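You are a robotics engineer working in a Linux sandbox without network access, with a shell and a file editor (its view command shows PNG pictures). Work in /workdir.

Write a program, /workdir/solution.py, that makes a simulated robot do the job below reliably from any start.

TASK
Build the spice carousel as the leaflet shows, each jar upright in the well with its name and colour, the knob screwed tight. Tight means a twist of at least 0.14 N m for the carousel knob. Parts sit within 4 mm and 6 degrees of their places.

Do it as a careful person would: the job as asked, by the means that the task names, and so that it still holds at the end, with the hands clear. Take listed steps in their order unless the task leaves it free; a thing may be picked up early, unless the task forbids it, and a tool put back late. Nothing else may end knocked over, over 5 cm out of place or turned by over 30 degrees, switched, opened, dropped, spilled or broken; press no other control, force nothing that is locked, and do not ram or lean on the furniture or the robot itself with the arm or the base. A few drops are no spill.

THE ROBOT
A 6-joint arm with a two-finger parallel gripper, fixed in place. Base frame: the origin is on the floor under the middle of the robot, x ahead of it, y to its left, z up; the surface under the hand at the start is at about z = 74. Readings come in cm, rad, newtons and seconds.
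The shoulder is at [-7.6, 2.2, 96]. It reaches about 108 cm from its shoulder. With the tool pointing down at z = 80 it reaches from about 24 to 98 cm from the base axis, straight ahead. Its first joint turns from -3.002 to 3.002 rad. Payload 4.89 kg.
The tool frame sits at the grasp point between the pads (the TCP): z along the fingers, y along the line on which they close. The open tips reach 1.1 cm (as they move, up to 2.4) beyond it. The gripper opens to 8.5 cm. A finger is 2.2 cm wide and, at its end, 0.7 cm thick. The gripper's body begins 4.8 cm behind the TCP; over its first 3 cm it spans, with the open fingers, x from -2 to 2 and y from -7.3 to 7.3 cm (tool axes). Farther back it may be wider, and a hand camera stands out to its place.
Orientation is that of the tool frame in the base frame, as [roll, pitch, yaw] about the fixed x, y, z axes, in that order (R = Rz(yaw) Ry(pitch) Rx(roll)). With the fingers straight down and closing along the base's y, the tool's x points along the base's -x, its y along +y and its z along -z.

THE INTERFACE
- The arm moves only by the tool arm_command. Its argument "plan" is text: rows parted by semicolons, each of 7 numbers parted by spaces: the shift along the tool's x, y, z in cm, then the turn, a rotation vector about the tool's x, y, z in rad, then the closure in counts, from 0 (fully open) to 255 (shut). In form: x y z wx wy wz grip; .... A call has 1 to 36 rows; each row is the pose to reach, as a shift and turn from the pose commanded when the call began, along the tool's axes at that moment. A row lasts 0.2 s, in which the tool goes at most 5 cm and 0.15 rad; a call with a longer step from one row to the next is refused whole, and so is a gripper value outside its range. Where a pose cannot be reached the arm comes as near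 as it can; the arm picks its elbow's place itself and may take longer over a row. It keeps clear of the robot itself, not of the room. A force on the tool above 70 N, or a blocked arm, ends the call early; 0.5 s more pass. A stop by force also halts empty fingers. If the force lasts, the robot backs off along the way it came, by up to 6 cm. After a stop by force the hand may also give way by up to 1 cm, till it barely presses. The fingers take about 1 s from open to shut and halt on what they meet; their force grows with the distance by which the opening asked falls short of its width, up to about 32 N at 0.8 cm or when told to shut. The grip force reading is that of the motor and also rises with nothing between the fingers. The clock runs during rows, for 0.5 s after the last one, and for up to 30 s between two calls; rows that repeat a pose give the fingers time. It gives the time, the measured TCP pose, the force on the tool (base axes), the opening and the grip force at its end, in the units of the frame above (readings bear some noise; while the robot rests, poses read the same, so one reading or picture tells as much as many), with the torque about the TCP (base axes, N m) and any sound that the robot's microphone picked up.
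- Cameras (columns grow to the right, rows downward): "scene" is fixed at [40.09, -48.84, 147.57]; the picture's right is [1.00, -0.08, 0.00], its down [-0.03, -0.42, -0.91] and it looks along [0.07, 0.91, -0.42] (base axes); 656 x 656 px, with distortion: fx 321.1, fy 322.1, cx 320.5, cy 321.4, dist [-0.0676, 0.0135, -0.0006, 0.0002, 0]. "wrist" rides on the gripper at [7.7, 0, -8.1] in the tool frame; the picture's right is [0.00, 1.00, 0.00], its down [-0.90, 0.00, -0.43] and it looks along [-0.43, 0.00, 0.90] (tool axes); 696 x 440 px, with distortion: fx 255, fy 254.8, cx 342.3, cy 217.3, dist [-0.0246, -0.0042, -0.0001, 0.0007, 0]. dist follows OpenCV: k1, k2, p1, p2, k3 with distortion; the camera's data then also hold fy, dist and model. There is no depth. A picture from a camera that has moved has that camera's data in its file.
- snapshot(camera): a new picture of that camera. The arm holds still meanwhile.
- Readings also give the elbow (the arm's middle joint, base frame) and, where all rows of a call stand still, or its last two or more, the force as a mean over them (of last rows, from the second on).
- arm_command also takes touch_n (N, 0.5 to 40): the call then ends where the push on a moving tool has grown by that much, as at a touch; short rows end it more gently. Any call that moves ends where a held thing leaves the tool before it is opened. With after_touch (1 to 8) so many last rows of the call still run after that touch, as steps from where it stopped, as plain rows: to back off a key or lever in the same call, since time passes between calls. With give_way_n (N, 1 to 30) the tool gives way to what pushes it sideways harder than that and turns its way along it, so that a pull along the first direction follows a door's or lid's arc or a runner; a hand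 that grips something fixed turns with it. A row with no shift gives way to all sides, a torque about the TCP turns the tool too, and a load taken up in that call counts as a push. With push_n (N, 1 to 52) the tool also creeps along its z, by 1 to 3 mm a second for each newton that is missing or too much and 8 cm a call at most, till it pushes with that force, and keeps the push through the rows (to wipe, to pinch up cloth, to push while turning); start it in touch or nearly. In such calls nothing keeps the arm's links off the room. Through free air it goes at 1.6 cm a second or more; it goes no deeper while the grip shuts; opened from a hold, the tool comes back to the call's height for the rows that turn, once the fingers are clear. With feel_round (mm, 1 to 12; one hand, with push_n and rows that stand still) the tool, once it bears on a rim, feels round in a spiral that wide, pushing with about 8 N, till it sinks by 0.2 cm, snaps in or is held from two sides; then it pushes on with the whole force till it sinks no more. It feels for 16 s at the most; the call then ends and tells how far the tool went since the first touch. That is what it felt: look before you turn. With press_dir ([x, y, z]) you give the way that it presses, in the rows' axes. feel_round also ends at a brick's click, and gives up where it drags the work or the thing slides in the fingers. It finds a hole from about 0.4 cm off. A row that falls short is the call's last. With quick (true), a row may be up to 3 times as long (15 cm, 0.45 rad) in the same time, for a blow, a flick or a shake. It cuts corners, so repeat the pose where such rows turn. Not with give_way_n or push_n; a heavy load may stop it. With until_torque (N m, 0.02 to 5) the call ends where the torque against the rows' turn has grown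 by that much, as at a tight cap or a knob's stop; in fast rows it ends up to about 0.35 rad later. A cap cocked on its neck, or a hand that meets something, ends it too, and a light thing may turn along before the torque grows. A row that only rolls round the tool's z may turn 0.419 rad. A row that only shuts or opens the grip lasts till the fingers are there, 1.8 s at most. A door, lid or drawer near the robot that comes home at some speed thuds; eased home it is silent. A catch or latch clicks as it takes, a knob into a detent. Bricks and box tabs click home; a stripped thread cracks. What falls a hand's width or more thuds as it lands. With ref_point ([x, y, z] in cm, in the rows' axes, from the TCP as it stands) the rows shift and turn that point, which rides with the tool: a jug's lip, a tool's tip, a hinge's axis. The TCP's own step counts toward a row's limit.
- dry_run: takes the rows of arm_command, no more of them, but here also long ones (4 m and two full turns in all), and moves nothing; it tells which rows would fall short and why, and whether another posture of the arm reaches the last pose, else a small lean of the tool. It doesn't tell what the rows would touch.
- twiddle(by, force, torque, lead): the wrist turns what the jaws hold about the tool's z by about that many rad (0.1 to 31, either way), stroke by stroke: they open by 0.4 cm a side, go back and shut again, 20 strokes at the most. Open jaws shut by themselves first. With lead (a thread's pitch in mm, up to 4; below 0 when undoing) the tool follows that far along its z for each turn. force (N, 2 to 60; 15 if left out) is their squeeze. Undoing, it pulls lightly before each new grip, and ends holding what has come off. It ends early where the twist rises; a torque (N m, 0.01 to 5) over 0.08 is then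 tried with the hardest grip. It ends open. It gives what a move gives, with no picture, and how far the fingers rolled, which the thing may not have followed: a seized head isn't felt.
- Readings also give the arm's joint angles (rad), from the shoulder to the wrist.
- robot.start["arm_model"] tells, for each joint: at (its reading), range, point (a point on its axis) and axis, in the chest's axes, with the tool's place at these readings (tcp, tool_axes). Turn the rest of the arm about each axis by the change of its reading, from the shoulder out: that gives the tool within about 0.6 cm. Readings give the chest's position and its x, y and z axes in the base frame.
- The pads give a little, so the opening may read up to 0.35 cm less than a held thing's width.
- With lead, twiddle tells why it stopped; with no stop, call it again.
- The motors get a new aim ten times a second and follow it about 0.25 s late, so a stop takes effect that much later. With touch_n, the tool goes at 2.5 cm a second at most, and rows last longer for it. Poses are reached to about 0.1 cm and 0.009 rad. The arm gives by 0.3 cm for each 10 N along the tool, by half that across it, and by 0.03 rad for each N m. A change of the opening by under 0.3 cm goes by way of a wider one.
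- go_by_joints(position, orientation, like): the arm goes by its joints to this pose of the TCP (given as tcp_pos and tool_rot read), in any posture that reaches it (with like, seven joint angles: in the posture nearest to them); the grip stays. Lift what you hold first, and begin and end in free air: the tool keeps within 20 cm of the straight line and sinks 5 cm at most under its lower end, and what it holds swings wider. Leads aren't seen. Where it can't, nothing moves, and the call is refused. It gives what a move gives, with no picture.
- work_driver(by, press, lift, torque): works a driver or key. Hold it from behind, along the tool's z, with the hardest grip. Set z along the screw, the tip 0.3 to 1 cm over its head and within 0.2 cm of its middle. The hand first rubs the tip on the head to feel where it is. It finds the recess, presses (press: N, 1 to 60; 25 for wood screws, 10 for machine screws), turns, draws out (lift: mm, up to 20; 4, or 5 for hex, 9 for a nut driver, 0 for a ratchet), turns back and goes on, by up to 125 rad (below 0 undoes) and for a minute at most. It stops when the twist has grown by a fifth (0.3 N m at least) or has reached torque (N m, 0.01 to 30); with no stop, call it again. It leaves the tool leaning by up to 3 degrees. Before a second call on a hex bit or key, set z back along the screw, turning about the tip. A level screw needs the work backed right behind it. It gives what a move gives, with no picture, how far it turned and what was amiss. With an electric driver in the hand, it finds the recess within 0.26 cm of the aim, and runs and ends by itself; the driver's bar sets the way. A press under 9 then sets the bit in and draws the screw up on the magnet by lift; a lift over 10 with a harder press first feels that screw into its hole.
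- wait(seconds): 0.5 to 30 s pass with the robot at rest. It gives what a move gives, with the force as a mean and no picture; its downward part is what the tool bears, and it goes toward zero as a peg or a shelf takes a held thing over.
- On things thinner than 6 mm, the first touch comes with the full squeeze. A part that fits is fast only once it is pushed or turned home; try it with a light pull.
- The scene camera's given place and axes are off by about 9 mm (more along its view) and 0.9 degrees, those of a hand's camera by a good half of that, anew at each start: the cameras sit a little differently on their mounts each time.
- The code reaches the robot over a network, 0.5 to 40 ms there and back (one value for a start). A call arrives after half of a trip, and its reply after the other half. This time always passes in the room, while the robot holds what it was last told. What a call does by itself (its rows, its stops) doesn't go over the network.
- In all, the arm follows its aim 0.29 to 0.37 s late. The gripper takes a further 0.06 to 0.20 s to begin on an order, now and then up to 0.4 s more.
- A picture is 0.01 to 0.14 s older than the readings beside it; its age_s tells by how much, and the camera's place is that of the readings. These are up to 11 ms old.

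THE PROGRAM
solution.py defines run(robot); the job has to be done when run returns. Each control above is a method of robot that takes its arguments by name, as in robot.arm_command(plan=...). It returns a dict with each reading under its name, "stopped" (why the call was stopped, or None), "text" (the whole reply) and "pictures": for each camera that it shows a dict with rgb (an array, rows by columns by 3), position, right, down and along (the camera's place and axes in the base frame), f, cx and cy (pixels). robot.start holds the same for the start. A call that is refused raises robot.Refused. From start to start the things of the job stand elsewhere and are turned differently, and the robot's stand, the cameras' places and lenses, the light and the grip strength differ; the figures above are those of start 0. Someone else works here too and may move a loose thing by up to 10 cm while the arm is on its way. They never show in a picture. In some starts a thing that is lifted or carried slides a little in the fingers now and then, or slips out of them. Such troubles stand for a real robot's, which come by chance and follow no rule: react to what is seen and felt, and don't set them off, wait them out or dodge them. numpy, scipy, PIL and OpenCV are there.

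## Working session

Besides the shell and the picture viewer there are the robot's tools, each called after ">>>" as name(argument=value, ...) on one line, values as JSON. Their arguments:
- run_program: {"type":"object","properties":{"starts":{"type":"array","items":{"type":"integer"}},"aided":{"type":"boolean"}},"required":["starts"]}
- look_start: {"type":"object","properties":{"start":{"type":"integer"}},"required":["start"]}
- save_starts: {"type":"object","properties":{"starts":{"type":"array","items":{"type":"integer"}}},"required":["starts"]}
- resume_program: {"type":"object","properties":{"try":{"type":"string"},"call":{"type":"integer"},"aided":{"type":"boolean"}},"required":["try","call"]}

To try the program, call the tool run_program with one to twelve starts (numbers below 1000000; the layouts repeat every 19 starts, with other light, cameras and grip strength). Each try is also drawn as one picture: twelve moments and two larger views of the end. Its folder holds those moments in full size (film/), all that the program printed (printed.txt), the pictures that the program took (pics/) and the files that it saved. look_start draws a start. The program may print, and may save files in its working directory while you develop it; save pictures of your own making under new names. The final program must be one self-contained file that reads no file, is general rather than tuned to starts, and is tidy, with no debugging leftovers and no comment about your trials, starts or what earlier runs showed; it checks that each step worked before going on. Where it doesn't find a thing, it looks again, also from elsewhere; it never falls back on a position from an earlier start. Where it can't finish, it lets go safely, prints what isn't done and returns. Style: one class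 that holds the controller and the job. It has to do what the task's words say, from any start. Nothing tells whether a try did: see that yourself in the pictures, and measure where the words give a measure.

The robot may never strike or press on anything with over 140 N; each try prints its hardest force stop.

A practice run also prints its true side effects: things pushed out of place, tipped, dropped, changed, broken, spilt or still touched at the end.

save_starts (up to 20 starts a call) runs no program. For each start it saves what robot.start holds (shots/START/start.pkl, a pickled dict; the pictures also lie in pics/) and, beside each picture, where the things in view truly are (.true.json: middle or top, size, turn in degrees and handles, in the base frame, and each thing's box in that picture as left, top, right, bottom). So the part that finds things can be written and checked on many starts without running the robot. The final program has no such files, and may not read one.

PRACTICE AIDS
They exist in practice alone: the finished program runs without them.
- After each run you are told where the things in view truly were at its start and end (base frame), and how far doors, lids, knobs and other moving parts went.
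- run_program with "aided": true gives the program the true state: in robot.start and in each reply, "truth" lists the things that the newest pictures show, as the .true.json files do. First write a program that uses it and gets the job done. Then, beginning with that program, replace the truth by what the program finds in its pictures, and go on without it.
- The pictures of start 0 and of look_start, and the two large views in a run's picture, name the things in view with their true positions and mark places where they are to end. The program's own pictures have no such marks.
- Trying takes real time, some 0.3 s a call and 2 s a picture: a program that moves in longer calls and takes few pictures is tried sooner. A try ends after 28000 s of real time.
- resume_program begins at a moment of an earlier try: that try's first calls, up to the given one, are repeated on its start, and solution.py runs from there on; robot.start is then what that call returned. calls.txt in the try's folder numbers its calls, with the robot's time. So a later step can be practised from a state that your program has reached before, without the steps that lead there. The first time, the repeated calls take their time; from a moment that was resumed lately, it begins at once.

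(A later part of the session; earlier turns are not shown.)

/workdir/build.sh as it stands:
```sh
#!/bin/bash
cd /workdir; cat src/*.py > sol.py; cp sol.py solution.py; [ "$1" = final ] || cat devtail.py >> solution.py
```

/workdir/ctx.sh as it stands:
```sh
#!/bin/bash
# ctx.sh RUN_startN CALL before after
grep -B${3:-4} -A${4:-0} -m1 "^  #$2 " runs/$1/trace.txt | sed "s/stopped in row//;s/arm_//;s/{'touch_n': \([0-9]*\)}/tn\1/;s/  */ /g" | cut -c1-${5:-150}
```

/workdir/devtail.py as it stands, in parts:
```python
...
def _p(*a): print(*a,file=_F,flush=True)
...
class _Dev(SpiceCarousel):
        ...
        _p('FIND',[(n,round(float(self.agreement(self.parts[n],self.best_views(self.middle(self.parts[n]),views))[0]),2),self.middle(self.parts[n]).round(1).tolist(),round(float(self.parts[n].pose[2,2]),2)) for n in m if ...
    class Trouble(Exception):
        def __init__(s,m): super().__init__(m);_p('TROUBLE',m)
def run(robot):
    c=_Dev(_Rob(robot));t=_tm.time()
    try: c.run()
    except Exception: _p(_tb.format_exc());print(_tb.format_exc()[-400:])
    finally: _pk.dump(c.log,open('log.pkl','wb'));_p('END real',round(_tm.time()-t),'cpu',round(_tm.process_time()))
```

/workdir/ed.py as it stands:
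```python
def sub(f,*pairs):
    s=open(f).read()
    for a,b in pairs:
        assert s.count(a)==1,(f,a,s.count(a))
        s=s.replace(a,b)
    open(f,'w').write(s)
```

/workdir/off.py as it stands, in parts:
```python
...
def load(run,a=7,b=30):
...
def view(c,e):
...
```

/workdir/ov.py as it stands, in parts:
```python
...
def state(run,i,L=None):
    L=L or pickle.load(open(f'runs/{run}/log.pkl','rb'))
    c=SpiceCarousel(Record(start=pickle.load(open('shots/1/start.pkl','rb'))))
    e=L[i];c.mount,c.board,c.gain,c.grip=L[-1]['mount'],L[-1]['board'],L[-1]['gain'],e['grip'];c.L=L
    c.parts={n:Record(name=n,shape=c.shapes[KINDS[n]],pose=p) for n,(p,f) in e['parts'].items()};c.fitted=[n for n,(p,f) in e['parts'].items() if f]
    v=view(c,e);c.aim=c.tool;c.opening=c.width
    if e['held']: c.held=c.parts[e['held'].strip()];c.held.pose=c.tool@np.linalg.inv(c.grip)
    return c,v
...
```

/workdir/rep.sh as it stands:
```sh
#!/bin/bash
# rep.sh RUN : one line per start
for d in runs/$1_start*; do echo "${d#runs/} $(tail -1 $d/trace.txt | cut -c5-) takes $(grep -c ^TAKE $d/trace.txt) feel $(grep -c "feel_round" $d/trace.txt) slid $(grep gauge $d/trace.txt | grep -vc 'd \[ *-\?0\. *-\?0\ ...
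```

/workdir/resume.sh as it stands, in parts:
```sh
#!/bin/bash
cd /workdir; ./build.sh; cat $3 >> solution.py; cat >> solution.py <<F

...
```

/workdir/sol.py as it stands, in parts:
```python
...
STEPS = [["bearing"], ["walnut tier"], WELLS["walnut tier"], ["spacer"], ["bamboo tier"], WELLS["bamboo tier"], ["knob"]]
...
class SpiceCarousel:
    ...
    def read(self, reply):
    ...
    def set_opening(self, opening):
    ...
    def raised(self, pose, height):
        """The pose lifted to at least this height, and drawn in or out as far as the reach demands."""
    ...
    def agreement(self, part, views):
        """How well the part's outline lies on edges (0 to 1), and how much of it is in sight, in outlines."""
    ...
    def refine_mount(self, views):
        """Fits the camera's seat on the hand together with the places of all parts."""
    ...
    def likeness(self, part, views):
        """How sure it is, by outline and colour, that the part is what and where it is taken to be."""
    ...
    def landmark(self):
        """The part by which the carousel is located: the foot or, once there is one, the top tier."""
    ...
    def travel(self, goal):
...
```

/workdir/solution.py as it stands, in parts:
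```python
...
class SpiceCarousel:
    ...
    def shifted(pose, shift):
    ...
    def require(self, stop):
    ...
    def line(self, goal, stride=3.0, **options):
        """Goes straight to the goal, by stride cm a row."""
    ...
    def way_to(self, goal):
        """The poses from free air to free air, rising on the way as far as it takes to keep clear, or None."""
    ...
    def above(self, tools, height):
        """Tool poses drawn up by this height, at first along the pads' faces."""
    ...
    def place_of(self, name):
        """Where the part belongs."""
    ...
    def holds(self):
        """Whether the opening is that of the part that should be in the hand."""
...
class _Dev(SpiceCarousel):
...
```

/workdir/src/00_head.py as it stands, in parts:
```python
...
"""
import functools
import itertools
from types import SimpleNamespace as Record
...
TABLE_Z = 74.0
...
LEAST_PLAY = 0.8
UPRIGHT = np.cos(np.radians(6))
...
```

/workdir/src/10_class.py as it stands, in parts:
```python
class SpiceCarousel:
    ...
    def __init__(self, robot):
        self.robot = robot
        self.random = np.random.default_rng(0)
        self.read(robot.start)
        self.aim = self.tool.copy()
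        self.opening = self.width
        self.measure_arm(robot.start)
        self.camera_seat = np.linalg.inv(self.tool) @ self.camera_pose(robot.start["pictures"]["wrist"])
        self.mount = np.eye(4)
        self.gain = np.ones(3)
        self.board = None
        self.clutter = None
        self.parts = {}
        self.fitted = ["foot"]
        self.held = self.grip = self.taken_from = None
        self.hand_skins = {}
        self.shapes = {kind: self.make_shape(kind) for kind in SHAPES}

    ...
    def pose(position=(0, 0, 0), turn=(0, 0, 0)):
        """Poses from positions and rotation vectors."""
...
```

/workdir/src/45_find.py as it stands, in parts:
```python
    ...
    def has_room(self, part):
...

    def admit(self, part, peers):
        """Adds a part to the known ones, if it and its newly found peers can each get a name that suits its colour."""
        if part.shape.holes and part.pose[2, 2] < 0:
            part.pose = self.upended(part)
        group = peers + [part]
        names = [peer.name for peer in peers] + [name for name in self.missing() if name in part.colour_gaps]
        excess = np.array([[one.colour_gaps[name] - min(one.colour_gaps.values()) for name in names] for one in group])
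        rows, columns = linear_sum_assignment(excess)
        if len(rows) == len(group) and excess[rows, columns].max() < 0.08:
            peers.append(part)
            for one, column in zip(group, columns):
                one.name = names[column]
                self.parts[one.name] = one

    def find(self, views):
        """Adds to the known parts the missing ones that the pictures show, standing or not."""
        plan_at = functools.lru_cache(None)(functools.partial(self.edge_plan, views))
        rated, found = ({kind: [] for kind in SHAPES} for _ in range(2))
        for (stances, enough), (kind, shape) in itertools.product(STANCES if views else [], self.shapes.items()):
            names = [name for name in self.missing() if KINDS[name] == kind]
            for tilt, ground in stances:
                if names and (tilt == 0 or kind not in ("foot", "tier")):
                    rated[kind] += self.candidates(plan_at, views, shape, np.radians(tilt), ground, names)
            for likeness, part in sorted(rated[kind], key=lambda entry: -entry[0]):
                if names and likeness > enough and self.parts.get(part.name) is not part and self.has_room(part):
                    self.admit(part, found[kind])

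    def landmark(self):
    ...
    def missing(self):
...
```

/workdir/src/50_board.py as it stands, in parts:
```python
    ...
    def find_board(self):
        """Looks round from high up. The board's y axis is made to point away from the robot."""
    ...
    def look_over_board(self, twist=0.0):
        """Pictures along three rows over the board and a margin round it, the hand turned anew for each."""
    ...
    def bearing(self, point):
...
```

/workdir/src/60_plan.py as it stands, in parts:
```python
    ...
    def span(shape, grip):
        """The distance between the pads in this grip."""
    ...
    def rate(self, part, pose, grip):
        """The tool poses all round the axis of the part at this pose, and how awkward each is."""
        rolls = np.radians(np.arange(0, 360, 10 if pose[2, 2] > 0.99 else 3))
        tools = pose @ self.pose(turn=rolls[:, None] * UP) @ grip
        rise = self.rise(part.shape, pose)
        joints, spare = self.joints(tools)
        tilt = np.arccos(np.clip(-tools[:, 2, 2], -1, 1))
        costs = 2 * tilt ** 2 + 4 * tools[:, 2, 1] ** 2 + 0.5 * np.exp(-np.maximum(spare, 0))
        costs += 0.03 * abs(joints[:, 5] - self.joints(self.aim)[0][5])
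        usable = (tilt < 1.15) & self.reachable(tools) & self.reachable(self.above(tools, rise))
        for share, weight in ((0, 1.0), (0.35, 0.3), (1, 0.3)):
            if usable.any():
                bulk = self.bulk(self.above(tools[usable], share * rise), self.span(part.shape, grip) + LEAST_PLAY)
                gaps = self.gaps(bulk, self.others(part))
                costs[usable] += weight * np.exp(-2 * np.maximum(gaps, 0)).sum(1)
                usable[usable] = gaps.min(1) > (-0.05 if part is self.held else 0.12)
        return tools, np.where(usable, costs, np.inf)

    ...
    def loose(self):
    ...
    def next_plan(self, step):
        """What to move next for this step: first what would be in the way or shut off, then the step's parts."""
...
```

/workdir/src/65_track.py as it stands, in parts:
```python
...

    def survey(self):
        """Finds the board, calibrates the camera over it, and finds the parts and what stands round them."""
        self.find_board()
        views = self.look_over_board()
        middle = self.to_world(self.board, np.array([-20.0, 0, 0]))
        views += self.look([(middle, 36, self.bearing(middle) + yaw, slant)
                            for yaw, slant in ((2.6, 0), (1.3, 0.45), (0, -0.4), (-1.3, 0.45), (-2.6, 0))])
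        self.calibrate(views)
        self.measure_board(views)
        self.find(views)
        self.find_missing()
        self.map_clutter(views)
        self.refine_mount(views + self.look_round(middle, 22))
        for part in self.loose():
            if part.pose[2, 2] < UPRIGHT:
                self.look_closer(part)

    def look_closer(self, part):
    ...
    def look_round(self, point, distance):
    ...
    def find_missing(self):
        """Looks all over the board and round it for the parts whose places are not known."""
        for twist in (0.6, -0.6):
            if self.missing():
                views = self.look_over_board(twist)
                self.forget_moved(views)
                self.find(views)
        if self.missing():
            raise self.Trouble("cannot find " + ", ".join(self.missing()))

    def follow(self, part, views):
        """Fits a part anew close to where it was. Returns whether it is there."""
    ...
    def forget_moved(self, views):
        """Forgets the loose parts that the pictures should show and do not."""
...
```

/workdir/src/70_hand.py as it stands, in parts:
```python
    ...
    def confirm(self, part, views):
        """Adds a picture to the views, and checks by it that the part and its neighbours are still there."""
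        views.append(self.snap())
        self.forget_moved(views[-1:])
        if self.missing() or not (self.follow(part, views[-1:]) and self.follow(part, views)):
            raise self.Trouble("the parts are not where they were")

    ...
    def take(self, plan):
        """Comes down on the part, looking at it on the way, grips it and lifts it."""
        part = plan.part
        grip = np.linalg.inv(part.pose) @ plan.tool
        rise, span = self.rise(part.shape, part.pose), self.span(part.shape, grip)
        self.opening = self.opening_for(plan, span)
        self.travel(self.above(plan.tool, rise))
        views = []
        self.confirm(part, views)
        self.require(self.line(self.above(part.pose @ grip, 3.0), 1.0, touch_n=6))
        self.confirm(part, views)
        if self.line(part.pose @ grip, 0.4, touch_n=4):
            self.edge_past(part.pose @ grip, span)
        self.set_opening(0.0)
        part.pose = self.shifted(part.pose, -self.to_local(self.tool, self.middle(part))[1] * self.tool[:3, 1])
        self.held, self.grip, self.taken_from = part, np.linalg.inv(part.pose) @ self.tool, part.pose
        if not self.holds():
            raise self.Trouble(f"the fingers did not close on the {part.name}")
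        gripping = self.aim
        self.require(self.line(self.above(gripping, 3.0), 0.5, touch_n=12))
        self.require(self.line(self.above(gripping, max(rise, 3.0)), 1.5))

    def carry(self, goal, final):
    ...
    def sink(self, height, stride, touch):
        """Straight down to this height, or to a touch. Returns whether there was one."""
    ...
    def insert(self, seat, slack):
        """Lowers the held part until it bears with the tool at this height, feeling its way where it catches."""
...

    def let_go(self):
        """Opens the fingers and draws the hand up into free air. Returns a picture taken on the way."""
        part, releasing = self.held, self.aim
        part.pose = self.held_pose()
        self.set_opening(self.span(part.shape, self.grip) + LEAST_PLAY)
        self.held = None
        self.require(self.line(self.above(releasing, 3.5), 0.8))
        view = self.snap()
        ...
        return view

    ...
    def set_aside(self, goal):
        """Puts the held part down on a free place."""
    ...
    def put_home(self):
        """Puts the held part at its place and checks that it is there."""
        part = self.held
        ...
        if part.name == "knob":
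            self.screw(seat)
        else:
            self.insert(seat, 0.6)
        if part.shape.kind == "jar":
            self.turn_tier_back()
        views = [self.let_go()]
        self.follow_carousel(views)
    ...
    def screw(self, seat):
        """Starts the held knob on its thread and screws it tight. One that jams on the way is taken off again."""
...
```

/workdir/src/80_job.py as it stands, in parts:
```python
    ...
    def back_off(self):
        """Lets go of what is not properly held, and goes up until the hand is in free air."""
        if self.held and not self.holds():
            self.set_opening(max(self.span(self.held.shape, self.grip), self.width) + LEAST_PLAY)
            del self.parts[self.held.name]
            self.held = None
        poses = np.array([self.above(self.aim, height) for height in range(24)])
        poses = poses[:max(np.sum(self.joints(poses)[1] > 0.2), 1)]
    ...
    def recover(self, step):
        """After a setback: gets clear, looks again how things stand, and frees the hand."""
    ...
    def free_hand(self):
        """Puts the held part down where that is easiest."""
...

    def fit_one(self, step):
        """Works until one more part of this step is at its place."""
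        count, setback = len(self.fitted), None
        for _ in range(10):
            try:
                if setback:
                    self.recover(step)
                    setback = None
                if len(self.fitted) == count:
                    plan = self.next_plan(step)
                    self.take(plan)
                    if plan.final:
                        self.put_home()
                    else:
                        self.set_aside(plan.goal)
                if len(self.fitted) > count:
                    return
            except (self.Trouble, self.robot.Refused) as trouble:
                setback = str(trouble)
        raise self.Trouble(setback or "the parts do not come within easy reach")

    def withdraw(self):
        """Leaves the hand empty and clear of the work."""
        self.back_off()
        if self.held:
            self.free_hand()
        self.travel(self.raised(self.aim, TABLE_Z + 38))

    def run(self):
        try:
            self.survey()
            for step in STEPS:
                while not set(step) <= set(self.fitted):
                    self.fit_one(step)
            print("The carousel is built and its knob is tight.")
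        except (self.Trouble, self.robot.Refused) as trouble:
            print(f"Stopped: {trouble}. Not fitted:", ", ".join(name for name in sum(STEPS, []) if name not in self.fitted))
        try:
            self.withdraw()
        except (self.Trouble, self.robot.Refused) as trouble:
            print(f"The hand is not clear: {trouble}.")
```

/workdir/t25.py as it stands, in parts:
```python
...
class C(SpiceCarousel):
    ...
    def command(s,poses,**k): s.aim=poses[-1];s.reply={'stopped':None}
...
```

```bash
cd /workdir && cat > /tmp/e.py <<'E'
import sys;sys.path.insert(0,'/workdir')
from ed import sub
sub('src/10_class.py',
("""        self.mount = np.eye(4)
        self.gain = np.ones(3)
        self.board = None
        self.clutter = None
        self.parts = {}
        self.fitted = ["foot"]
""","""        self.mount, self.gain = np.eye(4), np.ones(3)
        self.board = self.clutter = None
        self.parts = {}
        self.fitted = ["foot"]
        self.mishaps = []
"""))
sub('src/65_track.py',
('''    def survey(self):
        """Finds the board, calibrates the camera over it, and finds the parts and what stands round them."""
        self.find_board()
        views = self.look_over_board()
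''','''    def take_stock(self):
        """Surveys the table, once more with the hand turned otherwise if that fails, and looks closer at fallen parts."""
        try:
            self.survey(0.0)
        except (self.Trouble, self.robot.Refused):
            self.mount, self.board, self.clutter, self.parts = np.eye(4), None, None, {}
            self.survey(0.3)
        for part in self.loose():
            if part.pose[2, 2] < UPRIGHT:
                self.look_closer(part)

    def survey(self, twist):
        """Finds the board, calibrates the camera over it, and finds the parts and what stands round them."""
        self.find_board()
        views = self.look_over_board(twist)
'''),
("""self.bearing(middle) + yaw, slant)
                            for""","""self.bearing(middle) + yaw + twist, slant)
                            for"""),
("""        self.refine_mount(views + self.look_round(middle, 22))
        for part in self.loose():
            if part.pose[2, 2] < UPRIGHT:
                self.look_closer(part)
""","""        self.refine_mount(views + self.look_round(middle, 22))
"""),
("""        for twist in (0.6, -0.6):
            if self.missing():
                views = self.look_over_board(twist)
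                self.forget_moved(views)
                self.find(views)
""","""        for twist, lenience in ((0.6, 0.0), (-0.6, 0.08)):
            if self.missing():
                views = self.look_over_board(twist)
                self.forget_moved(views)
                self.find(views, lenience)
"""))
sub('src/45_find.py',
("def admit(self, part, peers):","def admit(self, part, peers, lenience):"),
("excess[rows, columns].max() < 0.08:","excess[rows, columns].max() < 0.08 + lenience:"),
("def find(self, views):","def find(self, views, lenience=0.0):"),
("""                if names and likeness > enough and self.parts.get(part.name) is not part and self.has_room(part):
                    self.admit(part, found[kind])
""","""                known = self.parts.get(part.name) is part
                if names and likeness + lenience > enough and not known and self.has_room(part):
                    self.admit(part, found[kind], lenience)
"""))
sub('src/60_plan.py',
("""        usable = (tilt < 1.15)""","""        for mishap in self.mishaps:
            away = np.c_[(tools - mishap)[:, :2, 3] / 4, self.step(mishap, tools)[1] / 0.5]
            costs += np.exp(-np.sum(away ** 2, 1))
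        usable = (tilt < 1.15)"""))
sub('src/70_hand.py',
("""        if self.missing() or not (self.follow(part, views[-1:]) and self.follow(part, views)):
            raise""","""        if not (self.follow(part, views[-1:]) and self.follow(part, views)):
            self.parts.pop(part.name, None)
        if self.missing():
            raise"""))
s=open('src/80_job.py').read()
i=s.index('    def fit_one')
s=s[:i]+'''    def fit_one(self, step):
        """Works until one more part of this step is at its place. After a mishap, the hand comes in another way."""
        count, setback, self.mishaps = len(self.fitted), None, []
        for _ in range(15):
            try:
                if setback:
                    self.recover(step)
                    setback = None
                if len(self.fitted) == count:
                    plan = self.next_plan(step)
                    self.take(plan)
                    if plan.final:
                        self.put_home()
                    else:
                        self.set_aside(plan.goal)
                if len(self.fitted) > count:
                    return
            except (self.Trouble, self.robot.Refused) as trouble:
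                setback = str(trouble)
                self.mishaps.append(self.aim)
        raise self.Trouble(setback or "the parts do not come within easy reach")

    def withdraw(self):
        """Leaves the hand empty and clear of the work. A part with no place to go is let down where it is."""
        self.back_off()
        with contextlib.suppress(self.Trouble, self.robot.Refused):
            if self.held and "foot" in self.parts:
                self.free_hand()
        if self.held:
            self.sink(TABLE_Z, 0.2, 3)
            self.release()
        self.back_off()
        self.travel(self.raised(self.aim, TABLE_Z + 38))

    def run(self):
        try:
            self.take_stock()
            for step in STEPS:
                while not set(step) <= set(self.fitted):
                    self.fit_one(step)
            print("The carousel is built and its knob is tight.")
        except Exception as trouble:
            undone = ", ".join(name for step in STEPS for name in step if name not in self.fitted)
            print(f"Stopped: {trouble}. Not fitted: {undone}.")
        try:
            self.withdraw()
        except (self.Trouble, self.robot.Refused) as trouble:
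            print(f"The hand is not clear: {trouble}.")
'''
s=s.replace("""            self.set_opening(max(self.span(self.held.shape, self.grip), self.width) + LEAST_PLAY)
            del self.parts[self.held.name]
            self.held = None
""","""            del self.parts[self.held.name]
            self.release()
""")
open('src/80_job.py','w').write(s)
sub('src/70_hand.py',
('''    def let_go(self):''','''    def release(self):
        self.set_opening(max(self.span(self.held.shape, self.grip), self.width) + LEAST_PLAY)
        self.held = None

    def let_go(self):'''),
("""        self.set_opening(self.span(part.shape, self.grip) + LEAST_PLAY)
        self.held = None
""","""        self.release()
"""))
sub('src/00_head.py',("import functools\n","import contextlib\nimport functools\n"))
sub('devtail.py',("    class Trouble(Exception):","""    def fit_one(self,step):
        try: return super().fit_one(step)
        except Exception: _p(_tb.format_exc());raise
    def take_stock(self):
        try: return super().take_stock()
        except Exception: _p(_tb.format_exc());raise
    class Trouble(Exception):"""),
("'cpu',round(_tm.process_time()))","'cpu',round(_tm.process_time()),'MB',__import__('resource').getrusage(0).ru_maxrss//1024)"))
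E
python /tmp/e.py; grep -n "twid" runs/019_start38/trace.txt | cut -c1-170; tail -8 runs/019_start38/trace.txt | cut -c1-150; sed -n '/def recover/,/def free_hand/p' src/80_job.py
```

```text
587:  #413 twid 1 {'by': 20, 'lead': 1.25, 'torque': 0.22} t 797.8 [41.04, 57.04, 101.47] F [-0.1, -0.3, 0.4] w 4.9 
589:  #414 twid 1 {'by': 20, 'lead': 1.25, 'torque': 0.22} t 864.2 [41.0, 56.9, 101.39] F [0.3, -0.2, -0.4] w 5.05 
591:  #415 twid 1 {'by': 20, 'lead': 1.25, 'torque': 0.22} t 888.2 [41.01, 56.89, 101.42] F [-0.3, 0.3, 0.0] w 5.05 the twist at the wrist rose to the torque asked for
593:  #416 twid 1 {'by': 2, 'lead': 1.25, 'torque': 0.22} t 901.5 [41.01, 56.84, 101.42] F [-0.6, 0.2, 1.2] w 4.98 the twist at the wrist rose to the torque asked for
  #419 arm_ 5  t 905.4 [41.02, 56.86, 104.95] F [0.6, 0.0, -0.4] w 4.16  off [0.04 0.02 0.03] 0.1
  #420 snap 125
  #421 arm_ 1  t 906.3 [40.98, 56.88, 105.38] F [0.0, -0.9, 0.1] w 4.16  off [-0.    0.04 -0.04] 0.1
    follow True bamboo tier a0.76 m0.36 at [40.96 57.03 91.78] tilt 2.8 yaw 0.5
    follow True knob a0.81 m0.46 at [41.   57.15 97.15] tilt 0.0
  #422 arm_ 1 {'touch_n': 15} t 907.3 [40.99, 56.89, 105.37] F [0.4, 0.8, 0.0] w 4.16  off [ 0.01  0.04 -0.04] 0.0
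  #423 arm_ 2  t 908.4 [40.76, 56.86, 111.84] F [-0.6, 0.1, 0.5] w 4.16  off [-0.22 -0.   -0.16] 0.0
END real 1155 cpu 60
    def recover(self, step):
        """After a setback: gets clear, looks again how things stand, and frees the hand."""
        self.back_off()
        views = self.look_round(self.tool[:3, 3] * (1, 1, 0) + (TABLE_Z + 5) * UP, 34)
        self.forget_moved(views)
        for name in step:
            if name in self.missing() and name != "knob" and "foot" in self.parts:
                part = Record(name=name, shape=self.shapes[KINDS[name]], pose=self.place_of(name))
                if self.is_home(part, views) and self.likeness(part, views) > 0.55 and part.name == name:
                    self.parts[name] = part
                    self.fitted.append(name)
        self.find(views)
        self.find_missing()
        if "foot" not in self.parts or self.landmark() == "foot":
            self.restack(self.pose(self.parts[self.landmark()].pose[:3, 3] - STACK[self.landmark()] * UP))
        for part in self.loose():
            if part.name in step and part.name != "knob" and self.is_home(part, self.best_views(self.middle(part), views)):
                self.fitted.append(part.name)
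        if self.held:
            self.free_hand()

    def free_hand(self):
```

```bash
cd /workdir && cat > /tmp/e.py <<'E'
import sys;sys.path.insert(0,'/workdir')
from ed import sub
sub('src/70_hand.py',
("""        self.require(self.line(self.above(gripping, 3.0), 0.5, touch_n=12))
        self.require(self.line(self.above(gripping, max(rise, 3.0)), 1.5))
""","""        stop = self.line(self.above(gripping, 3.0), 0.5, touch_n=12)
        if stop and self.holds():
            self.line(gripping, 0.2)
            self.release()
        self.require(stop or self.line(self.above(gripping, max(rise, 3.0)), 1.5))
"""),
("""            self.screw(seat)
        else:
            self.insert(seat, 0.6)
        if part""","""            self.screw(seat)
            self.fitted.append(part.name)
            self.let_go()
            return
        self.insert(seat, 0.6)
        if part"""))
E
python /tmp/e.py; cat > faults.py <<'E'

# ---- fault injection (dev only)
import os as _os
_p('cwd',_os.getcwd())
_SC=[{'bearing':'shift','garlic':'tilt','spacer':'over','knob':'tilt'},
     {'bearing':'tilt','sage':'over','bamboo tier':'transit','knob':'over'},
     {'walnut tier':'shift','mint':'transit','spacer':'tilt','cumin':'over'},
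     {'bearing':'over','walnut tier':'over','rosemary':'over','knob':'transit'},
     {'bearing':'transit','thyme':'shift','spacer':'transit','bamboo tier':'over','sumac':'transit'}]
_carry,_travel,_init=_Dev.carry,_Dev.travel,_Dev.__init__
def _i(self,robot):
    _init(self,robot)
    for k in range(99):
        try: _os.mkdir(f'/tmp/fault{k}');break
        except OSError: pass
    else: k=int(np.asarray(robot.start['pictures']['wrist']['rgb']).sum())
    self.faults=dict(_SC[k%len(_SC)]);self.now=None;_p('FAULTS',k,self.faults)
def _drop(self):
    self.set_opening(self.width+1.5);self.set_opening(0);raise self.Trouble('INJECTED drop')
def _c(self,goal,final):
    f=self.faults.pop(self.held.name,None) if final else None
    if f: _p('FAULT',f)
    if f=='tilt':
        self.line(self.aim@self.pose(turn=(0,.7 if (self.aim@self.pose(turn=(0,.7,0)))[2,2]<(self.aim@self.pose(turn=(0,-.7,0)))[2,2] else -.7,0)));_drop(self)
    if f=='shift':
        for n in self.fitted: self.parts[n].pose=self.shifted(self.parts[n].pose,np.array([-2.,-1.5,0])*(1 if self.held.shape.kind=='jar' else 2))
        goal=self.place_of(self.held.name)
    self.now=f
    return _carry(self,goal,final)
def _t(self,goal):
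    f,self.now=self.now,None
    if f=='transit':
        w=self.way_to(goal);self.command(w[:len(w)//2]);_drop(self)
    _travel(self,goal)
    if f=='over': _drop(self)
_Dev.carry,_Dev.travel,_Dev.__init__=_c,_t,_i
E
./build.sh; cat faults.py >> solution.py; rm -rf /tmp/fault*; python t25.py 019_start43
```

```text
Traceback (most recent call last):
  File "/workdir/t25.py", line 23, in <module>
    c.survey()
    ~~~~~~~~^^
TypeError: SpiceCarousel.survey() missing 1 required positional argument: 'twist'
```

>>> run_program(starts=[39,50,57,60,65], aided=true)

```text
start 39: the program ran to its end; ended at 1550 s after 727 calls; force stops 0; side effects: none; picture: runs/020_start39/film.png
truly, at the start (base frame, cm): carousel foot middle [46.1, 51.5, 85.3], turned 0.0 degrees; brass bearing middle [60.1, 39.8, 76.0], turned -86.0 degrees; spacer tube middle [39.8, 40.5, 78.8], turned -35.0 degrees; thyme jar middle [49.7, 63.5, 78.9], turned -132.0 degrees; sage jar middle [76.1, 29.8, 78.9], turned -152.0 degrees; mint jar middle [74.7, 44.9, 78.9], turned -7.0 degrees; rosemary jar middle [60.7, 33.2, 78.9], turned -101.0 degrees; garlic jar middle [85.3, 68.1, 76.0], turned 91.0 degrees; pepper jar middle [39.1, 62.5, 78.9], turned -108.0 degrees; walnut tier middle [22.5, 39.5, 77.4], turned 0.0 degrees; paprika jar middle [68.0, 38.6, 78.9], turned -22.0 degrees; cumin jar middle [59.0, 67.5, 78.9], turned 18.0 degrees; turmeric jar middle [67.6, 53.3, 78.9], turned -104.0 degrees; cloves jar middle [59.8, 48.7, 78.9], turned -173.0 degrees; sumac jar middle [68.0, 30.8, 78.9], turned -147.0 degrees; juniper jar middle [73.3, 61.4, 78.9], turned -78.0 degrees
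truly, at the end (base frame, cm): carousel foot middle [46.1, 51.5, 85.3], turned -1.0 degrees; spacer tube middle [46.0, 51.4, 86.2], turned -58.0 degrees; thyme jar middle [51.0, 54.2, 82.5], turned -156.0 degrees; sage jar middle [46.2, 57.0, 82.5], turned 8.0 degrees; mint jar middle [41.1, 54.3, 82.5], turned 83.0 degrees; rosemary jar middle [41.1, 48.6, 82.5], turned -160.0 degrees; garlic jar middle [46.0, 45.8, 82.5], turned 176.0 degrees; pepper jar middle [51.1, 48.5, 82.5], turned -128.0 degrees; walnut tier middle [46.1, 51.4, 80.6], turned -1.0 degrees; paprika jar middle [51.0, 54.2, 93.7], turned 40.0 degrees; cumin jar middle [46.1, 57.0, 93.7], turned -23.0 degrees; turmeric jar middle [41.3, 54.3, 93.7], turned -164.0 degrees; cloves jar middle [41.1, 48.5, 93.7], turned 176.0 degrees; sumac jar middle [46.0, 45.8, 93.7], turned 150.0 degrees; juniper jar middle [50.9, 48.3, 93.7], turned -48.0 degrees; bamboo tier middle [46.1, 51.4, 91.8], turned -1.0 degrees
The carousel is built and its knob is tight.

start 50: the program ran to its end; ended at 1086 s after 491 calls; force stops 0; side effects: none; picture: runs/020_start50/film.png
truly, at the start (base frame, cm): carousel foot middle [49.8, 48.1, 85.3], turned 3.0 degrees; brass bearing middle [58.3, 23.8, 75.4], turned -59.0 degrees; spacer tube middle [40.6, 36.0, 78.8], turned 172.0 degrees; thyme jar middle [67.1, 36.4, 78.9], turned 3.0 degrees; sage jar middle [59.7, 34.2, 78.9], turned -75.0 degrees; mint jar middle [78.4, 39.5, 78.9], turned 7.0 degrees; rosemary jar middle [44.3, 26.3, 78.9], turned 8.0 degrees; garlic jar middle [43.2, 60.2, 78.9], turned -135.0 degrees; pepper jar middle [71.7, 42.4, 78.9], turned -105.0 degrees; walnut tier middle [22.5, 34.8, 77.4], turned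 0.0 degrees; paprika jar middle [55.6, 63.6, 78.9], turned 90.0 degrees; cumin jar middle [72.9, 62.1, 78.9], turned -86.0 degrees; turmeric jar middle [72.9, 25.7, 78.9], turned 140.0 degrees; cloves jar middle [78.8, 48.3, 78.9], turned -82.0 degrees; sumac jar middle [77.2, 32.5, 78.9], turned 74.0 degrees; juniper jar middle [66.4, 62.1, 78.9], turned -47.0 degrees
truly, at the end (base frame, cm): carousel foot middle [49.8, 48.0, 85.3], turned 3.0 degrees; thyme jar middle [54.7, 50.7, 82.5], turned 111.0 degrees; rosemary jar middle [44.9, 45.1, 82.5], turned 62.0 degrees; garlic jar middle [49.8, 42.3, 82.5], turned -56.0 degrees; pepper jar middle [54.7, 45.0, 82.5], turned -168.0 degrees; walnut tier middle [49.8, 48.0, 80.6], turned -1.0 degrees; paprika jar middle [54.7, 50.7, 93.7], turned 29.0 degrees; cumin jar middle [49.7, 53.6, 93.7], turned -127.0 degrees; turmeric jar middle [44.8, 50.8, 93.7], turned -101.0 degrees; cloves jar middle [44.8, 45.1, 93.7], turned 8.0 degrees; sumac jar middle [49.7, 42.2, 93.7], turned 124.0 degrees; juniper jar middle [54.6, 45.1, 93.7], turned -77.0 degrees; bamboo tier middle [49.8, 48.0, 91.8], turned 0.0 degrees; carousel knob middle [49.8, 48.0, 97.3], turned -53.0 degrees; large beech board middle [46.0, 44.5, 74.7], turned 0.0 degrees; spice carousel leaflet middle [59.2, 80.2, 87.3], turned 5.0 degrees
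The carousel is built and its knob is tight.

start 57: the program ran to its end; ended at 2394 s after 1185 calls; force stops 0; side effects: none; picture: runs/020_start57/film.png
truly, at the start (base frame, cm): carousel foot middle [41.0, 57.0, 85.3], turned 0.0 degrees; brass bearing middle [29.4, 38.1, 76.0], turned 119.0 degrees; spacer tube middle [68.6, 52.4, 78.8], turned 137.0 degrees; thyme jar middle [51.2, 72.1, 78.9], turned -23.0 degrees; sage jar middle [72.6, 36.7, 78.9], turned -86.0 degrees; mint jar middle [73.9, 51.8, 78.9], turned -173.0 degrees; rosemary jar middle [29.6, 49.9, 78.9], turned -93.0 degrees; garlic jar middle [64.1, 62.3, 78.9], turned 29.0 degrees; pepper jar middle [63.2, 36.6, 78.9], turned 5.0 degrees; walnut tier middle [17.5, 44.8, 77.4], turned 0.0 degrees; paprika jar middle [30.5, 68.2, 78.9], turned 16.0 degrees; cumin jar middle [72.3, 70.9, 78.9], turned -70.0 degrees; turmeric jar middle [47.7, 44.1, 78.9], turned -60.0 degrees; cloves jar middle [56.1, 37.9, 78.9], turned -143.0 degrees; sumac jar middle [71.2, 62.3, 78.9], turned -165.0 degrees; juniper jar middle [65.6, 72.5, 78.9], turned 158.0 degrees
truly, at the end (base frame, cm): carousel foot middle [39.8, 56.9, 85.3], turned -12.0 degrees; brass bearing middle [39.8, 57.0, 77.8], turned -176.0 degrees; spacer tube middle [68.6, 52.4, 78.8], turned 137.0 degrees; thyme jar middle [51.2, 72.1, 78.9], turned -23.0 degrees; sage jar middle [72.6, 36.7, 78.9], turned -86.0 degrees; mint jar middle [73.9, 51.8, 78.9], turned -173.0 degrees; rosemary jar middle [57.7, 49.9, 78.9], turned -113.0 degrees; garlic jar middle [64.1, 62.3, 78.9], turned 29.0 degrees; pepper jar middle [63.2, 36.6, 78.9], turned 5.0 degrees; walnut tier middle [25.1, 45.0, 77.4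], turned -106.0 degrees; paprika jar middle [30.5, 68.2, 78.9], turned 16.0 degrees; cumin jar middle [72.3, 70.9, 78.9], turned -70.0 degrees; turmeric jar middle [47.7, 44.1, 78.9], turned -60.0 degrees; cloves jar middle [56.1, 37.9, 78.9], turned -143.0 degrees; sumac jar middle [71.2, 62.3, 78.9], turned -165.0 degrees; juniper jar middle [65.6, 72.5, 78.9], turned 158.0 degrees
Stopped: stopped in row 4: the force on the tool changed by as much as was asked; the commanded pose now lies on the row's line, as far along as the tool got. Not fitted: walnut tier, garlic, pepper, thyme, sage, mint, rosemary, spacer, bamboo tier, sumac, juniper, paprika, cumin, turmeric, cloves, knob.

start 60: the program ran to its end; ended at 1078 s after 507 calls; force stops 0; side effects: none; picture: runs/020_start60/film.png
truly, at the start (base frame, cm): carousel foot middle [46.4, 54.1, 85.3], turned 8.0 degrees; brass bearing middle [41.7, 26.3, 76.0], turned 109.0 degrees; spacer tube middle [46.8, 25.9, 78.8], turned -35.0 degrees; thyme jar middle [49.3, 42.4, 78.9], turned 96.0 degrees; sage jar middle [67.9, 40.6, 78.9], turned -50.0 degrees; mint jar middle [60.4, 46.5, 78.9], turned -5.0 degrees; rosemary jar middle [64.8, 27.7, 78.9], turned 56.0 degrees; garlic jar middle [67.1, 49.0, 78.9], turned -121.0 degrees; pepper jar middle [73.4, 26.1, 78.9], turned -172.0 degrees; walnut tier middle [22.5, 34.8, 77.4], turned 0.0 degrees; paprika jar middle [78.2, 61.2, 78.9], turned 20.0 degrees; cumin jar middle [59.3, 62.2, 78.9], turned -15.0 degrees; turmeric jar middle [57.1, 40.7, 78.9], turned -6.0 degrees; cloves jar middle [42.1, 37.2, 78.9], turned -120.0 degrees; sumac jar middle [53.1, 25.7, 78.9], turned -11.0 degrees; juniper jar middle [76.2, 52.8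, 78.9], turned 94.0 degrees
truly, at the end (base frame, cm): carousel foot middle [46.4, 54.1, 85.3], turned 8.0 degrees; rosemary jar middle [41.5, 51.3, 82.5], turned 125.0 degrees; garlic jar middle [46.4, 48.4, 82.5], turned 170.0 degrees; pepper jar middle [51.4, 51.2, 82.5], turned 166.0 degrees; walnut tier middle [46.5, 54.1, 80.6], turned -1.0 degrees; paprika jar middle [51.3, 56.8, 93.7], turned 18.0 degrees; cumin jar middle [46.6, 59.7, 93.7], turned 54.0 degrees; turmeric jar middle [41.6, 57.1, 93.7], turned 114.0 degrees; cloves jar middle [41.4, 51.4, 93.7], turned -31.0 degrees; sumac jar middle [46.3, 48.4, 93.7], turned 80.0 degrees; juniper jar middle [51.3, 51.0, 93.7], turned 72.0 degrees; bamboo tier middle [46.4, 54.1, 91.8], turned -1.0 degrees; carousel knob middle [46.4, 54.1, 97.3], turned -58.0 degrees; large beech board middle [46.0, 44.5, 74.7], turned 0.0 degrees; spice carousel leaflet middle [59.3, 77.8, 87.3], turned -1.0 degrees
The carousel is built and its knob is tight.

start 65: the program ran to its end; ended at 761 s after 389 calls; force stops 0; side effects: carousel ring on the floor; picture: runs/020_start65/film.png
truly, at the start (base frame, cm): carousel foot middle [46.0, 57.0, 85.3], turned 0.0 degrees; brass bearing middle [65.2, 37.1, 76.0], turned -62.0 degrees; spacer tube middle [54.5, 69.2, 78.8], turned 2.0 degrees; thyme jar middle [73.1, 50.0, 78.9], turned 2.0 degrees; sage jar middle [44.5, 43.9, 78.9], turned 180.0 degrees; mint jar middle [75.8, 36.6, 78.9], turned 53.0 degrees; rosemary jar middle [55.6, 46.0, 78.9], turned 111.0 degrees; garlic jar middle [34.3, 62.7, 78.9], turned 93.0 degrees; pepper jar middle [44.1, 70.9, 78.9], turned 40.0 degrees; walnut tier middle [22.5, 44.8, 77.4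], turned 0.0 degrees; paprika jar middle [57.5, 55.6, 78.9], turned -110.0 degrees; cumin jar middle [68.1, 56.7, 78.9], turned -32.0 degrees; turmeric jar middle [68.3, 70.9, 78.9], turned -44.0 degrees; cloves jar middle [75.5, 62.7, 78.9], turned 168.0 degrees; sumac jar middle [59.6, 37.4, 78.9], turned -178.0 degrees; juniper jar middle [36.0, 70.2, 78.9], turned -132.0 degrees
truly, at the end (base frame, cm): carousel foot middle [46.0, 57.0, 85.3], turned 0.0 degrees; spacer tube middle [54.5, 69.2, 78.8], turned 2.0 degrees; thyme jar middle [73.1, 50.0, 78.9], turned 2.0 degrees; sage jar middle [44.5, 43.9, 78.9], turned 180.0 degrees; mint jar middle [75.8, 36.6, 78.9], turned 53.0 degrees; rosemary jar middle [55.6, 46.0, 78.9], turned 110.0 degrees; garlic jar middle [34.3, 62.7, 78.9], turned 93.0 degrees; pepper jar middle [44.1, 70.9, 78.9], turned 40.0 degrees; walnut tier middle [22.5, 44.8, 77.4], turned 0.0 degrees; paprika jar middle [57.5, 55.6, 78.9], turned -110.0 degrees; cumin jar middle [68.1, 56.7, 78.9], turned -32.0 degrees; turmeric jar middle [68.3, 70.9, 78.9], turned -45.0 degrees; cloves jar middle [75.5, 62.7, 78.9], turned 168.0 degrees; sumac jar middle [59.6, 37.4, 78.9], turned -178.0 degrees; juniper jar middle [36.0, 70.2, 78.9], turned -132.0 degrees; bamboo tier middle [22.5, 64.2, 77.4], turned 0.0 degrees
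Stopped: there is no way to take the bearing. Not fitted: bearing, walnut tier, garlic, pepper, thyme, sage, mint, rosemary, spacer, bamboo tier, sumac, juniper, paprika, cumin, turmeric, cloves, knob.
```

```bash
cd /workdir; sed -i 's/c.survey()/c.take_stock()/' t25.py; head -qn2 runs/020_*/trace.txt | cut -c1-130 | grep -v cwd; ./rep.sh 020
```

```text
FAULTS 4 {'bearing': 'transit', 'thyme': 'shift', 'spacer': 'transit', 'bamboo tier': 'over', 'sumac': 'transit'}
FAULTS 3 {'bearing': 'over', 'walnut tier': 'over', 'rosemary': 'over', 'knob': 'transit'}
FAULTS 2 {'walnut tier': 'shift', 'mint': 'transit', 'spacer': 'tilt', 'cumin': 'over'}
FAULTS 0 {'bearing': 'shift', 'garlic': 'tilt', 'spacer': 'over', 'knob': 'tilt'}
FAULTS 1 {'bearing': 'tilt', 'sage': 'over', 'bamboo tier': 'transit', 'knob': 'over'}
020_start39 real 1678 cpu 255 MB 388 takes 32 feel 0 slid 5
     bearing #111  INJECTED drop
     thyme #166  the parts are not where they were
     garlic #263  something is in the way of the fingers
     spacer #362  INJECTED drop
     bamboo #422  the held thing left the tool; the commanded 
     bamboo #453  the bamboo tier does not sit at its place
     sumac #571  INJECTED drop
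     cloves #647  the held thing left the tool; the commanded 
020_start50 real 1169 cpu 147 MB 396 takes 20 feel 0 slid 2
     bearing #109  INJECTED drop
     walnut #133  INJECTED drop
     rosemary #252  INJECTED drop
     knob #428  INJECTED drop
020_start57 real 4048 cpu 1464 MB 536 takes 4 feel 6 slid 2
     walnut #111  the walnut tier does not go down
     walnut #247  the walnut tier does not go down
     walnut #330  cannot find juniper, paprika
     walnut #413  cannot find juniper, paprika
     walnut #496  cannot find juniper, paprika
     walnut #579  cannot find juniper, paprika
     walnut #662  cannot find juniper, paprika
     walnut #745  cannot find juniper, paprika
     walnut #828  cannot find juniper, paprika
     walnut #911  cannot find juniper
     walnut #994  cannot find juniper, paprika
     walnut #1077  cannot find juniper
     walnut #1163  the force on the tool changed by as much as 
     walnut #1177  the force on the tool changed by as much as 
     walnut #1177  the force on the tool changed by as much as 
     walnut #1181  the force on the tool changed by as much as 
020_start60 real 1173 cpu 118 MB 360 takes 21 feel 0 slid 4
     bearing #80  the carousel is not where it was
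     garlic #228  INJECTED drop
     spacer #309  INJECTED drop
     knob #465  INJECTED drop
020_start65 real 840 cpu 321 MB 476 takes 1 feel 0 slid 0
     bearing #81  INJECTED drop
     bearing #168  cannot find bearing
     bearing #254  there is no way to take the bearing
     bearing #265  there is no way to take the bearing
     bearing #276  there is no way to take the bearing
     bearing #287  there is no way to take the bearing
     bearing #298  there is no way to take the bearing
     bearing #309  there is no way to take the bearing
     bearing #320  there is no way to take the bearing
     bearing #331  there is no way to take the bearing
     bearing #342  there is no way to take the bearing
     bearing #353  there is no way to take the bearing
     bearing #364  there is no way to take the bearing
     bearing #375  there is no way to take the bearing
     bearing #386  there is no way to take the bearing
     bearing #386  there is no way to take the bearing
```

```bash
cd /workdir && grep -E '^(TAKE|TROUBLE|FIND|FAULT)' runs/020_start39/trace.txt | cut -c1-150 | tail -n +3; ./ctx.sh 020_start39 453 22 12 | cut -c1-190
```

```text
FIND [('garlic', 0.7, [85.4, 68.0, 76.0], -0.01)] missing []
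TAKE bearing cost 1.4 lean 0 tilt 0 goal [47.39 34.29 75.3 ] [0. 0. 1.] STOPOVER span 3.4
TAKE bearing cost 3.1 lean 40 tilt 40 goal [46.12 51.48 77.03] [0. 0. 1.]  span 3.4
FAULT transit
TROUBLE INJECTED drop
FIND [('bearing', 0.9, [46.8, 36.9, 76.0], 1.0)] missing []
TAKE bearing cost 3.8 lean 40 tilt 40 goal [46.12 51.48 77.03] [0. 0. 1.]  span 3.4
TAKE walnut tier cost 2.4 lean 40 tilt 40 goal [46.12 51.48 78.43] [0. 0. 1.]  span 2.8
TAKE thyme cost 0.3 lean 8 tilt 8 goal [51.12 54.17 78.87] [0. 0. 1.]  span 4.0
TROUBLE the parts are not where they were
FIND [('thyme', 0.82, [55.8, 57.6, 78.8], 1.0)] missing []
TAKE thyme cost 0.3 lean 8 tilt 8 goal [51.12 54.17 78.87] [0. 0. 1.]  span 4.0
FAULT shift
TAKE sage cost 0.4 lean 8 tilt 8 goal [46.11 57.1  78.83] [0.04 0.   1.  ]  span 4.0
TAKE pepper cost 0.3 lean 0 tilt 0 goal [50.92 48.37 78.82] [0.02 0.03 1.  ]  span 4.0
TAKE mint cost 0.3 lean 8 tilt 8 goal [41.29 54.48 79.02] [0.04 0.02 1.  ]  span 4.0
TAKE garlic cost 10.0 lean 120 tilt 34 goal [31.32 41.24 77.3 ] [-0.7   0.72  0.  ] STOPOVER span 4.0
TROUBLE something is in the way of the fingers
FIND [] missing []
TAKE garlic cost 10.1 lean 128 tilt 38 goal [28.76 40.21 77.3 ] [0.01 1.   0.  ] STOPOVER span 4.0
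TAKE garlic cost 3.7 lean 48 tilt 42 goal [43.69 34.63 75.3 ] [0. 0. 1.] STOPOVER span 4.0
TAKE garlic cost 0.3 lean 8 tilt 8 goal [46.01 45.68 78.85] [-0.01  0.    1.  ]  span 4.0
TAKE rosemary cost 1.3 lean 8 tilt 8 goal [41.03 48.72 78.9 ] [0.01 0.01 1.  ]  span 4.0
TAKE spacer cost 1.3 lean 8 tilt 8 goal [46.01 51.43 82.63] [0. 0. 1.]  span 2.4
FAULT transit
TROUBLE INJECTED drop
FIND [('spacer', 0.68, [45.7, 37.6, 76.5], 0.01)] missing []
TAKE spacer cost 4.2 lean 48 tilt 42 goal [58.9  33.67 75.3 ] [0. 0. 1.] STOPOVER span 2.4
TAKE spacer cost 1.3 lean 8 tilt 8 goal [46.01 51.43 82.63] [0. 0. 1.]  span 2.4
TAKE bamboo tier cost 0.2 lean 0 tilt 0 goal [46.01 51.43 89.63] [0. 0. 1.]  span 2.8
FAULT over
TROUBLE stopped in row 13: the held thing left the tool; the commanded pose is now the measured one
FIND [('bamboo tier', 0.9, [23.1, 59.3, 77.3], 1.0)] missing []
TAKE bamboo tier cost 0.2 lean 0 tilt 0 goal [46.01 51.43 89.63] [0. 0. 1.]  span 2.8
TROUBLE the bamboo tier does not sit at its place
FIND [] missing []
TAKE bamboo tier cost 0.5 lean 0 tilt 0 goal [46.01 51.43 89.63] [0. 0. 1.]  span 2.8
TAKE paprika cost 0.0 lean 0 tilt 0 goal [51.01 54.21 90.05] [0. 0. 1.]  span 4.0
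TAKE cumin cost 0.1 lean 0 tilt 0 goal [46.12 57.1  89.98] [0.02 0.01 1.  ]  span 4.0
TAKE juniper cost 0.2 lean 8 tilt 8 goal [50.85 48.34 90.01] [0.03 0.03 1.  ]  span 4.0
TAKE turmeric cost 0.2 lean 0 tilt 0 goal [41.21 54.42 90.13] [0.04 0.04 1.  ]  span 4.0
TAKE sumac cost 0.2 lean 0 tilt 0 goal [45.81 45.62 90.22] [0.   0.03 1.  ]  span 4.0
FAULT transit
TROUBLE INJECTED drop
FIND [('sumac', 0.78, [62.7, 40.6, 77.2], 0.02)] missing []
TAKE sumac cost 5.1 lean 88 tilt 1 goal [73.65 30.67 77.3 ] [0.01 1.   0.  ] STOPOVER span 4.0
TAKE sumac cost 3.4 lean 48 tilt 42 goal [62.69 34.4  75.3 ] [0. 0. 1.] STOPOVER span 4.0
TAKE sumac cost 0.2 lean 0 tilt 0 goal [45.81 45.62 90.22] [0.   0.03 1.  ]  span 4.0
TAKE cloves cost 0.6 lean 8 tilt 8 goal [41.01 48.78 90.19] [0.02 0.02 1.  ]  span 4.0
TROUBLE stopped in row 6: the held thing left the tool; the commanded pose is now the measured one
FIND [('cloves', 0.77, [59.9, 48.5, 78.8], 1.0)] missing []
TAKE cloves cost 0.7 lean 8 tilt 8 goal [41.01 48.78 90.19] [0.02 0.02 1.  ]  span 4.0
TAKE knob cost 0.6 lean 16 tilt 16 goal [74.39 33.96 75.3 ] [0. 0. 1.] STOPOVER span 3.4
TAKE knob cost 0.2 lean 0 tilt 0 goal [46.01 51.43 93.83] [0. 0. 1.]  span 3.4
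 follow True bamboo tier a0.91 m0.76 at [23.03 59.32 77.27] tilt 0.0 yaw -6.2
 follow True bamboo tier a0.91 m0.75 at [23.03 59.32 77.28] tilt 0.0 yaw -6.2
 #437 6 tn6 t 869.3 [22.92, 59.27, 82.9] F [-0.1, -0.3, -0.3] w 4.74 off [-0.11 -0.05 0.04] 0.3
 #438 snap 144
 follow True bamboo tier a0.88 m0.67 at [23.02 59.35 77.32] tilt 0.0 yaw -6.1
 follow True bamboo tier a0.91 m1.43 at [23.03 59.33 77.36] tilt 0.0 yaw -6.2
 #439 8 tn4 t 871.8 [22.94, 59.36, 79.87] F [-0.6, -0.3, -0.3] w 4.74 off [-0.09 0.03 -0.06] 0.3
 #440 4 t 873.9 [22.94, 59.36, 79.9] F [0.2, 0.2, 0.1] w 2.75 off [-0.07 0.02 -0.01] 0.2
 #441 6 tn12 t 875.8 [22.9, 59.29, 82.91] F [0.0, -0.2, -1.1] w 2.75 off [-0.09 -0.06 0. ] 0.1
 #442 4 t 877.3 [22.9, 59.32, 88.56] F [-0.3, 1.0, -1.7] w 2.75 off [-0.09 -0.03 0.07] 0.1
 #443 snap 145
 gauge bamboo tier a0.91 m0.54 at [22.94 59.26 86.06] tilt 0.2 yaw -6.2 d [ 0. -0. -0.] [0. 0. 0.]
 #444 17 t 881.6 [46.0, 51.49, 101.08] F [-0.2, -0.7, -1.1] w 2.75 off [-0. 0.06 0.01] 0.2
 #445 1 tn6 t 882.6 [46.02, 51.49, 100.31] F [0.4, 0.1, -1.5] w 2.75 off [ 0.01 0.06 -0.06] 0.2
 #446 snap 146
 gauge bamboo tier a0.90 m0.54 at [46.07 51.44 97.76] tilt 0.3 yaw -0.7 d [-0. -0. 0.] [ 0. -0. 0.]
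 #447 1 tn6 t 883.6 [45.98, 51.4, 100.34] F [0.9, -0.3, -1.3] w 2.75 off [-0.03 -0.03 -0.03] 0.2
 #448 12 tn7 t 886.7 [46.03, 51.43, 94.68] F [1.7, 1.0, -0.7] w 2.7 off [0.03 0.01 0.01] 0.2
 #449 17 tn3 t 889.1 [46.07, 51.4, 94.35] F [0.2, 0.5, 0.4] w 2.7 9: TOUCH off [ 0.06 -0.02 0.68] 0.1
 #450 4 t 890.8 [46.08, 51.4, 94.35] F [0.9, -0.7, -0.2] w 3.62 off [0.01 0. 0. ] 0.5
 #451 5 t 892.5 [45.92, 51.37, 97.92] F [0.0, -0.2, -0.6] w 3.62 off [-0.14 -0.03 0.07] 0.1
 #452 snap 147
 #453 2 t 893.7 [46.05, 51.41, 101.19] F [0.8, -0.2, 0.2] w 3.62 off [-0.01 0.01 0.09] 0.1
 follow True bamboo tier a0.89 m0.64 at [46.02 51.57 91.76] tilt 0.0 yaw 6.4
TROUBLE the bamboo tier does not sit at its place
 #454 1 tn15 t 894.6 [46.07, 51.4, 101.18] F [-0.9, 0.1, -0.5] w 3.62 off [ 0.01 -0. 0.05] 0.0
 #455 14 t 898.1 [41.39, 52.85, 104.4] F [-1.3, -1.2, 0.4] w 3.62 off [0.01 0.01 0. ] 0.3
 #456 snap 148
 #457 7 t 900.5 [52.51, 53.35, 103.83] F [-0.8, 0.0, -0.8] w 3.62 off [ 0.13 -0.09 -0.17] 0.1
 #458 snap 149
 #459 6 t 902.4 [43.06, 47.48, 104.39] F [-0.5, -0.9, 0.1] w 3.62 off [ 0.03 -0.07 -0.01] 0.1
 #460 snap 150
 #461 10 t 905.2 [48.59, 47.04, 104.41] F [-0.3, 0.3, -0.6] w 3.62 off [ 0.03 -0.13 0.01] 0.3
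 #462 snap 151
 #463 7 t 907.4 [40.25, 63.72, 100.92] F [-0.3, 0.5, -0.2] w 3.62 off [ 0.02 -0.1 -0.01] 0.3
```

```bash
cd /workdir && cat > t26.py <<'E'
# can find() locate a loaded tier? RUN:CALL = first 5 snaps after CALL
from ov import *
for a in sys.argv[1:]:
    run,call=a.split(':');L=pickle.load(open(f'runs/{run}/log.pkl','rb'))
    k=[j for j,e in enumerate(L) if e['call']>int(call)][0]
    c,v=state(run,k,L);V=[view(c,e) for e in L[k:k+5]]
    c.fitted=sorted(c.fitted,key=lambda n:(['foot']+sum(STEPS,[])).index(n))
    lm=c.parts[c.landmark()];old=lm.pose;a0=c.agreement(lm,V)
    c.parts={n:p for n,p in c.parts.items() if n not in c.fitted};t=time.time()
    print(a,lm.name,len(c.fitted),'with jars',np.round(a0,2),'alone',np.round(c.agreement(lm,V),2),round(c.likeness(lm,V),2),lm.name,np.degrees(c.step(old,lm.pose)[1][2]).round(),lm.colour_gaps)
    c.find(V);p=c.parts.get(c.landmark())
    print('   ',round(time.time()-t),c.missing(),p and c.step(old,p.pose))
E
python t26.py 020_start50:252 020_start60:309 020_start39:571 020_start39:166 2>&1 | cut -c1-250
```

```text
020_start50:252 walnut tier 8 with jars [0.66 2.79] alone [0.45 4.15] 0.43 walnut tier 0.0 {'walnut tier': np.float64(0.23400666560808858), 'bamboo tier': np.float64(0.7794915669592869)}
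    39 ['walnut tier'] None
020_start60:309 walnut tier 9 with jars [0.66 2.47] alone [0.41 4.12] 0.37 walnut tier -0.0 {'walnut tier': np.float64(0.2647972665357176), 'bamboo tier': np.float64(0.8134661669399508)}
    16 ['walnut tier'] None
020_start39:571 bamboo tier 15 with jars [0.72 1.15] alone [0.58 1.49] 0.33 walnut tier 180.0 {'walnut tier': np.float64(0.6249644343862572), 'bamboo tier': np.float64(0.746731091185525)}
    38 ['bamboo tier'] None
020_start39:166 walnut tier 3 with jars [0.86 3.62] alone [0.83 3.78] 0.83 walnut tier 0.0 {'walnut tier': np.float64(0.09165996298065676), 'bamboo tier': np.float64(0.7533190945820262)}
    8 [] (array([-0.06, -0.05, -0.05]), array([0., 0., 0.]))
```

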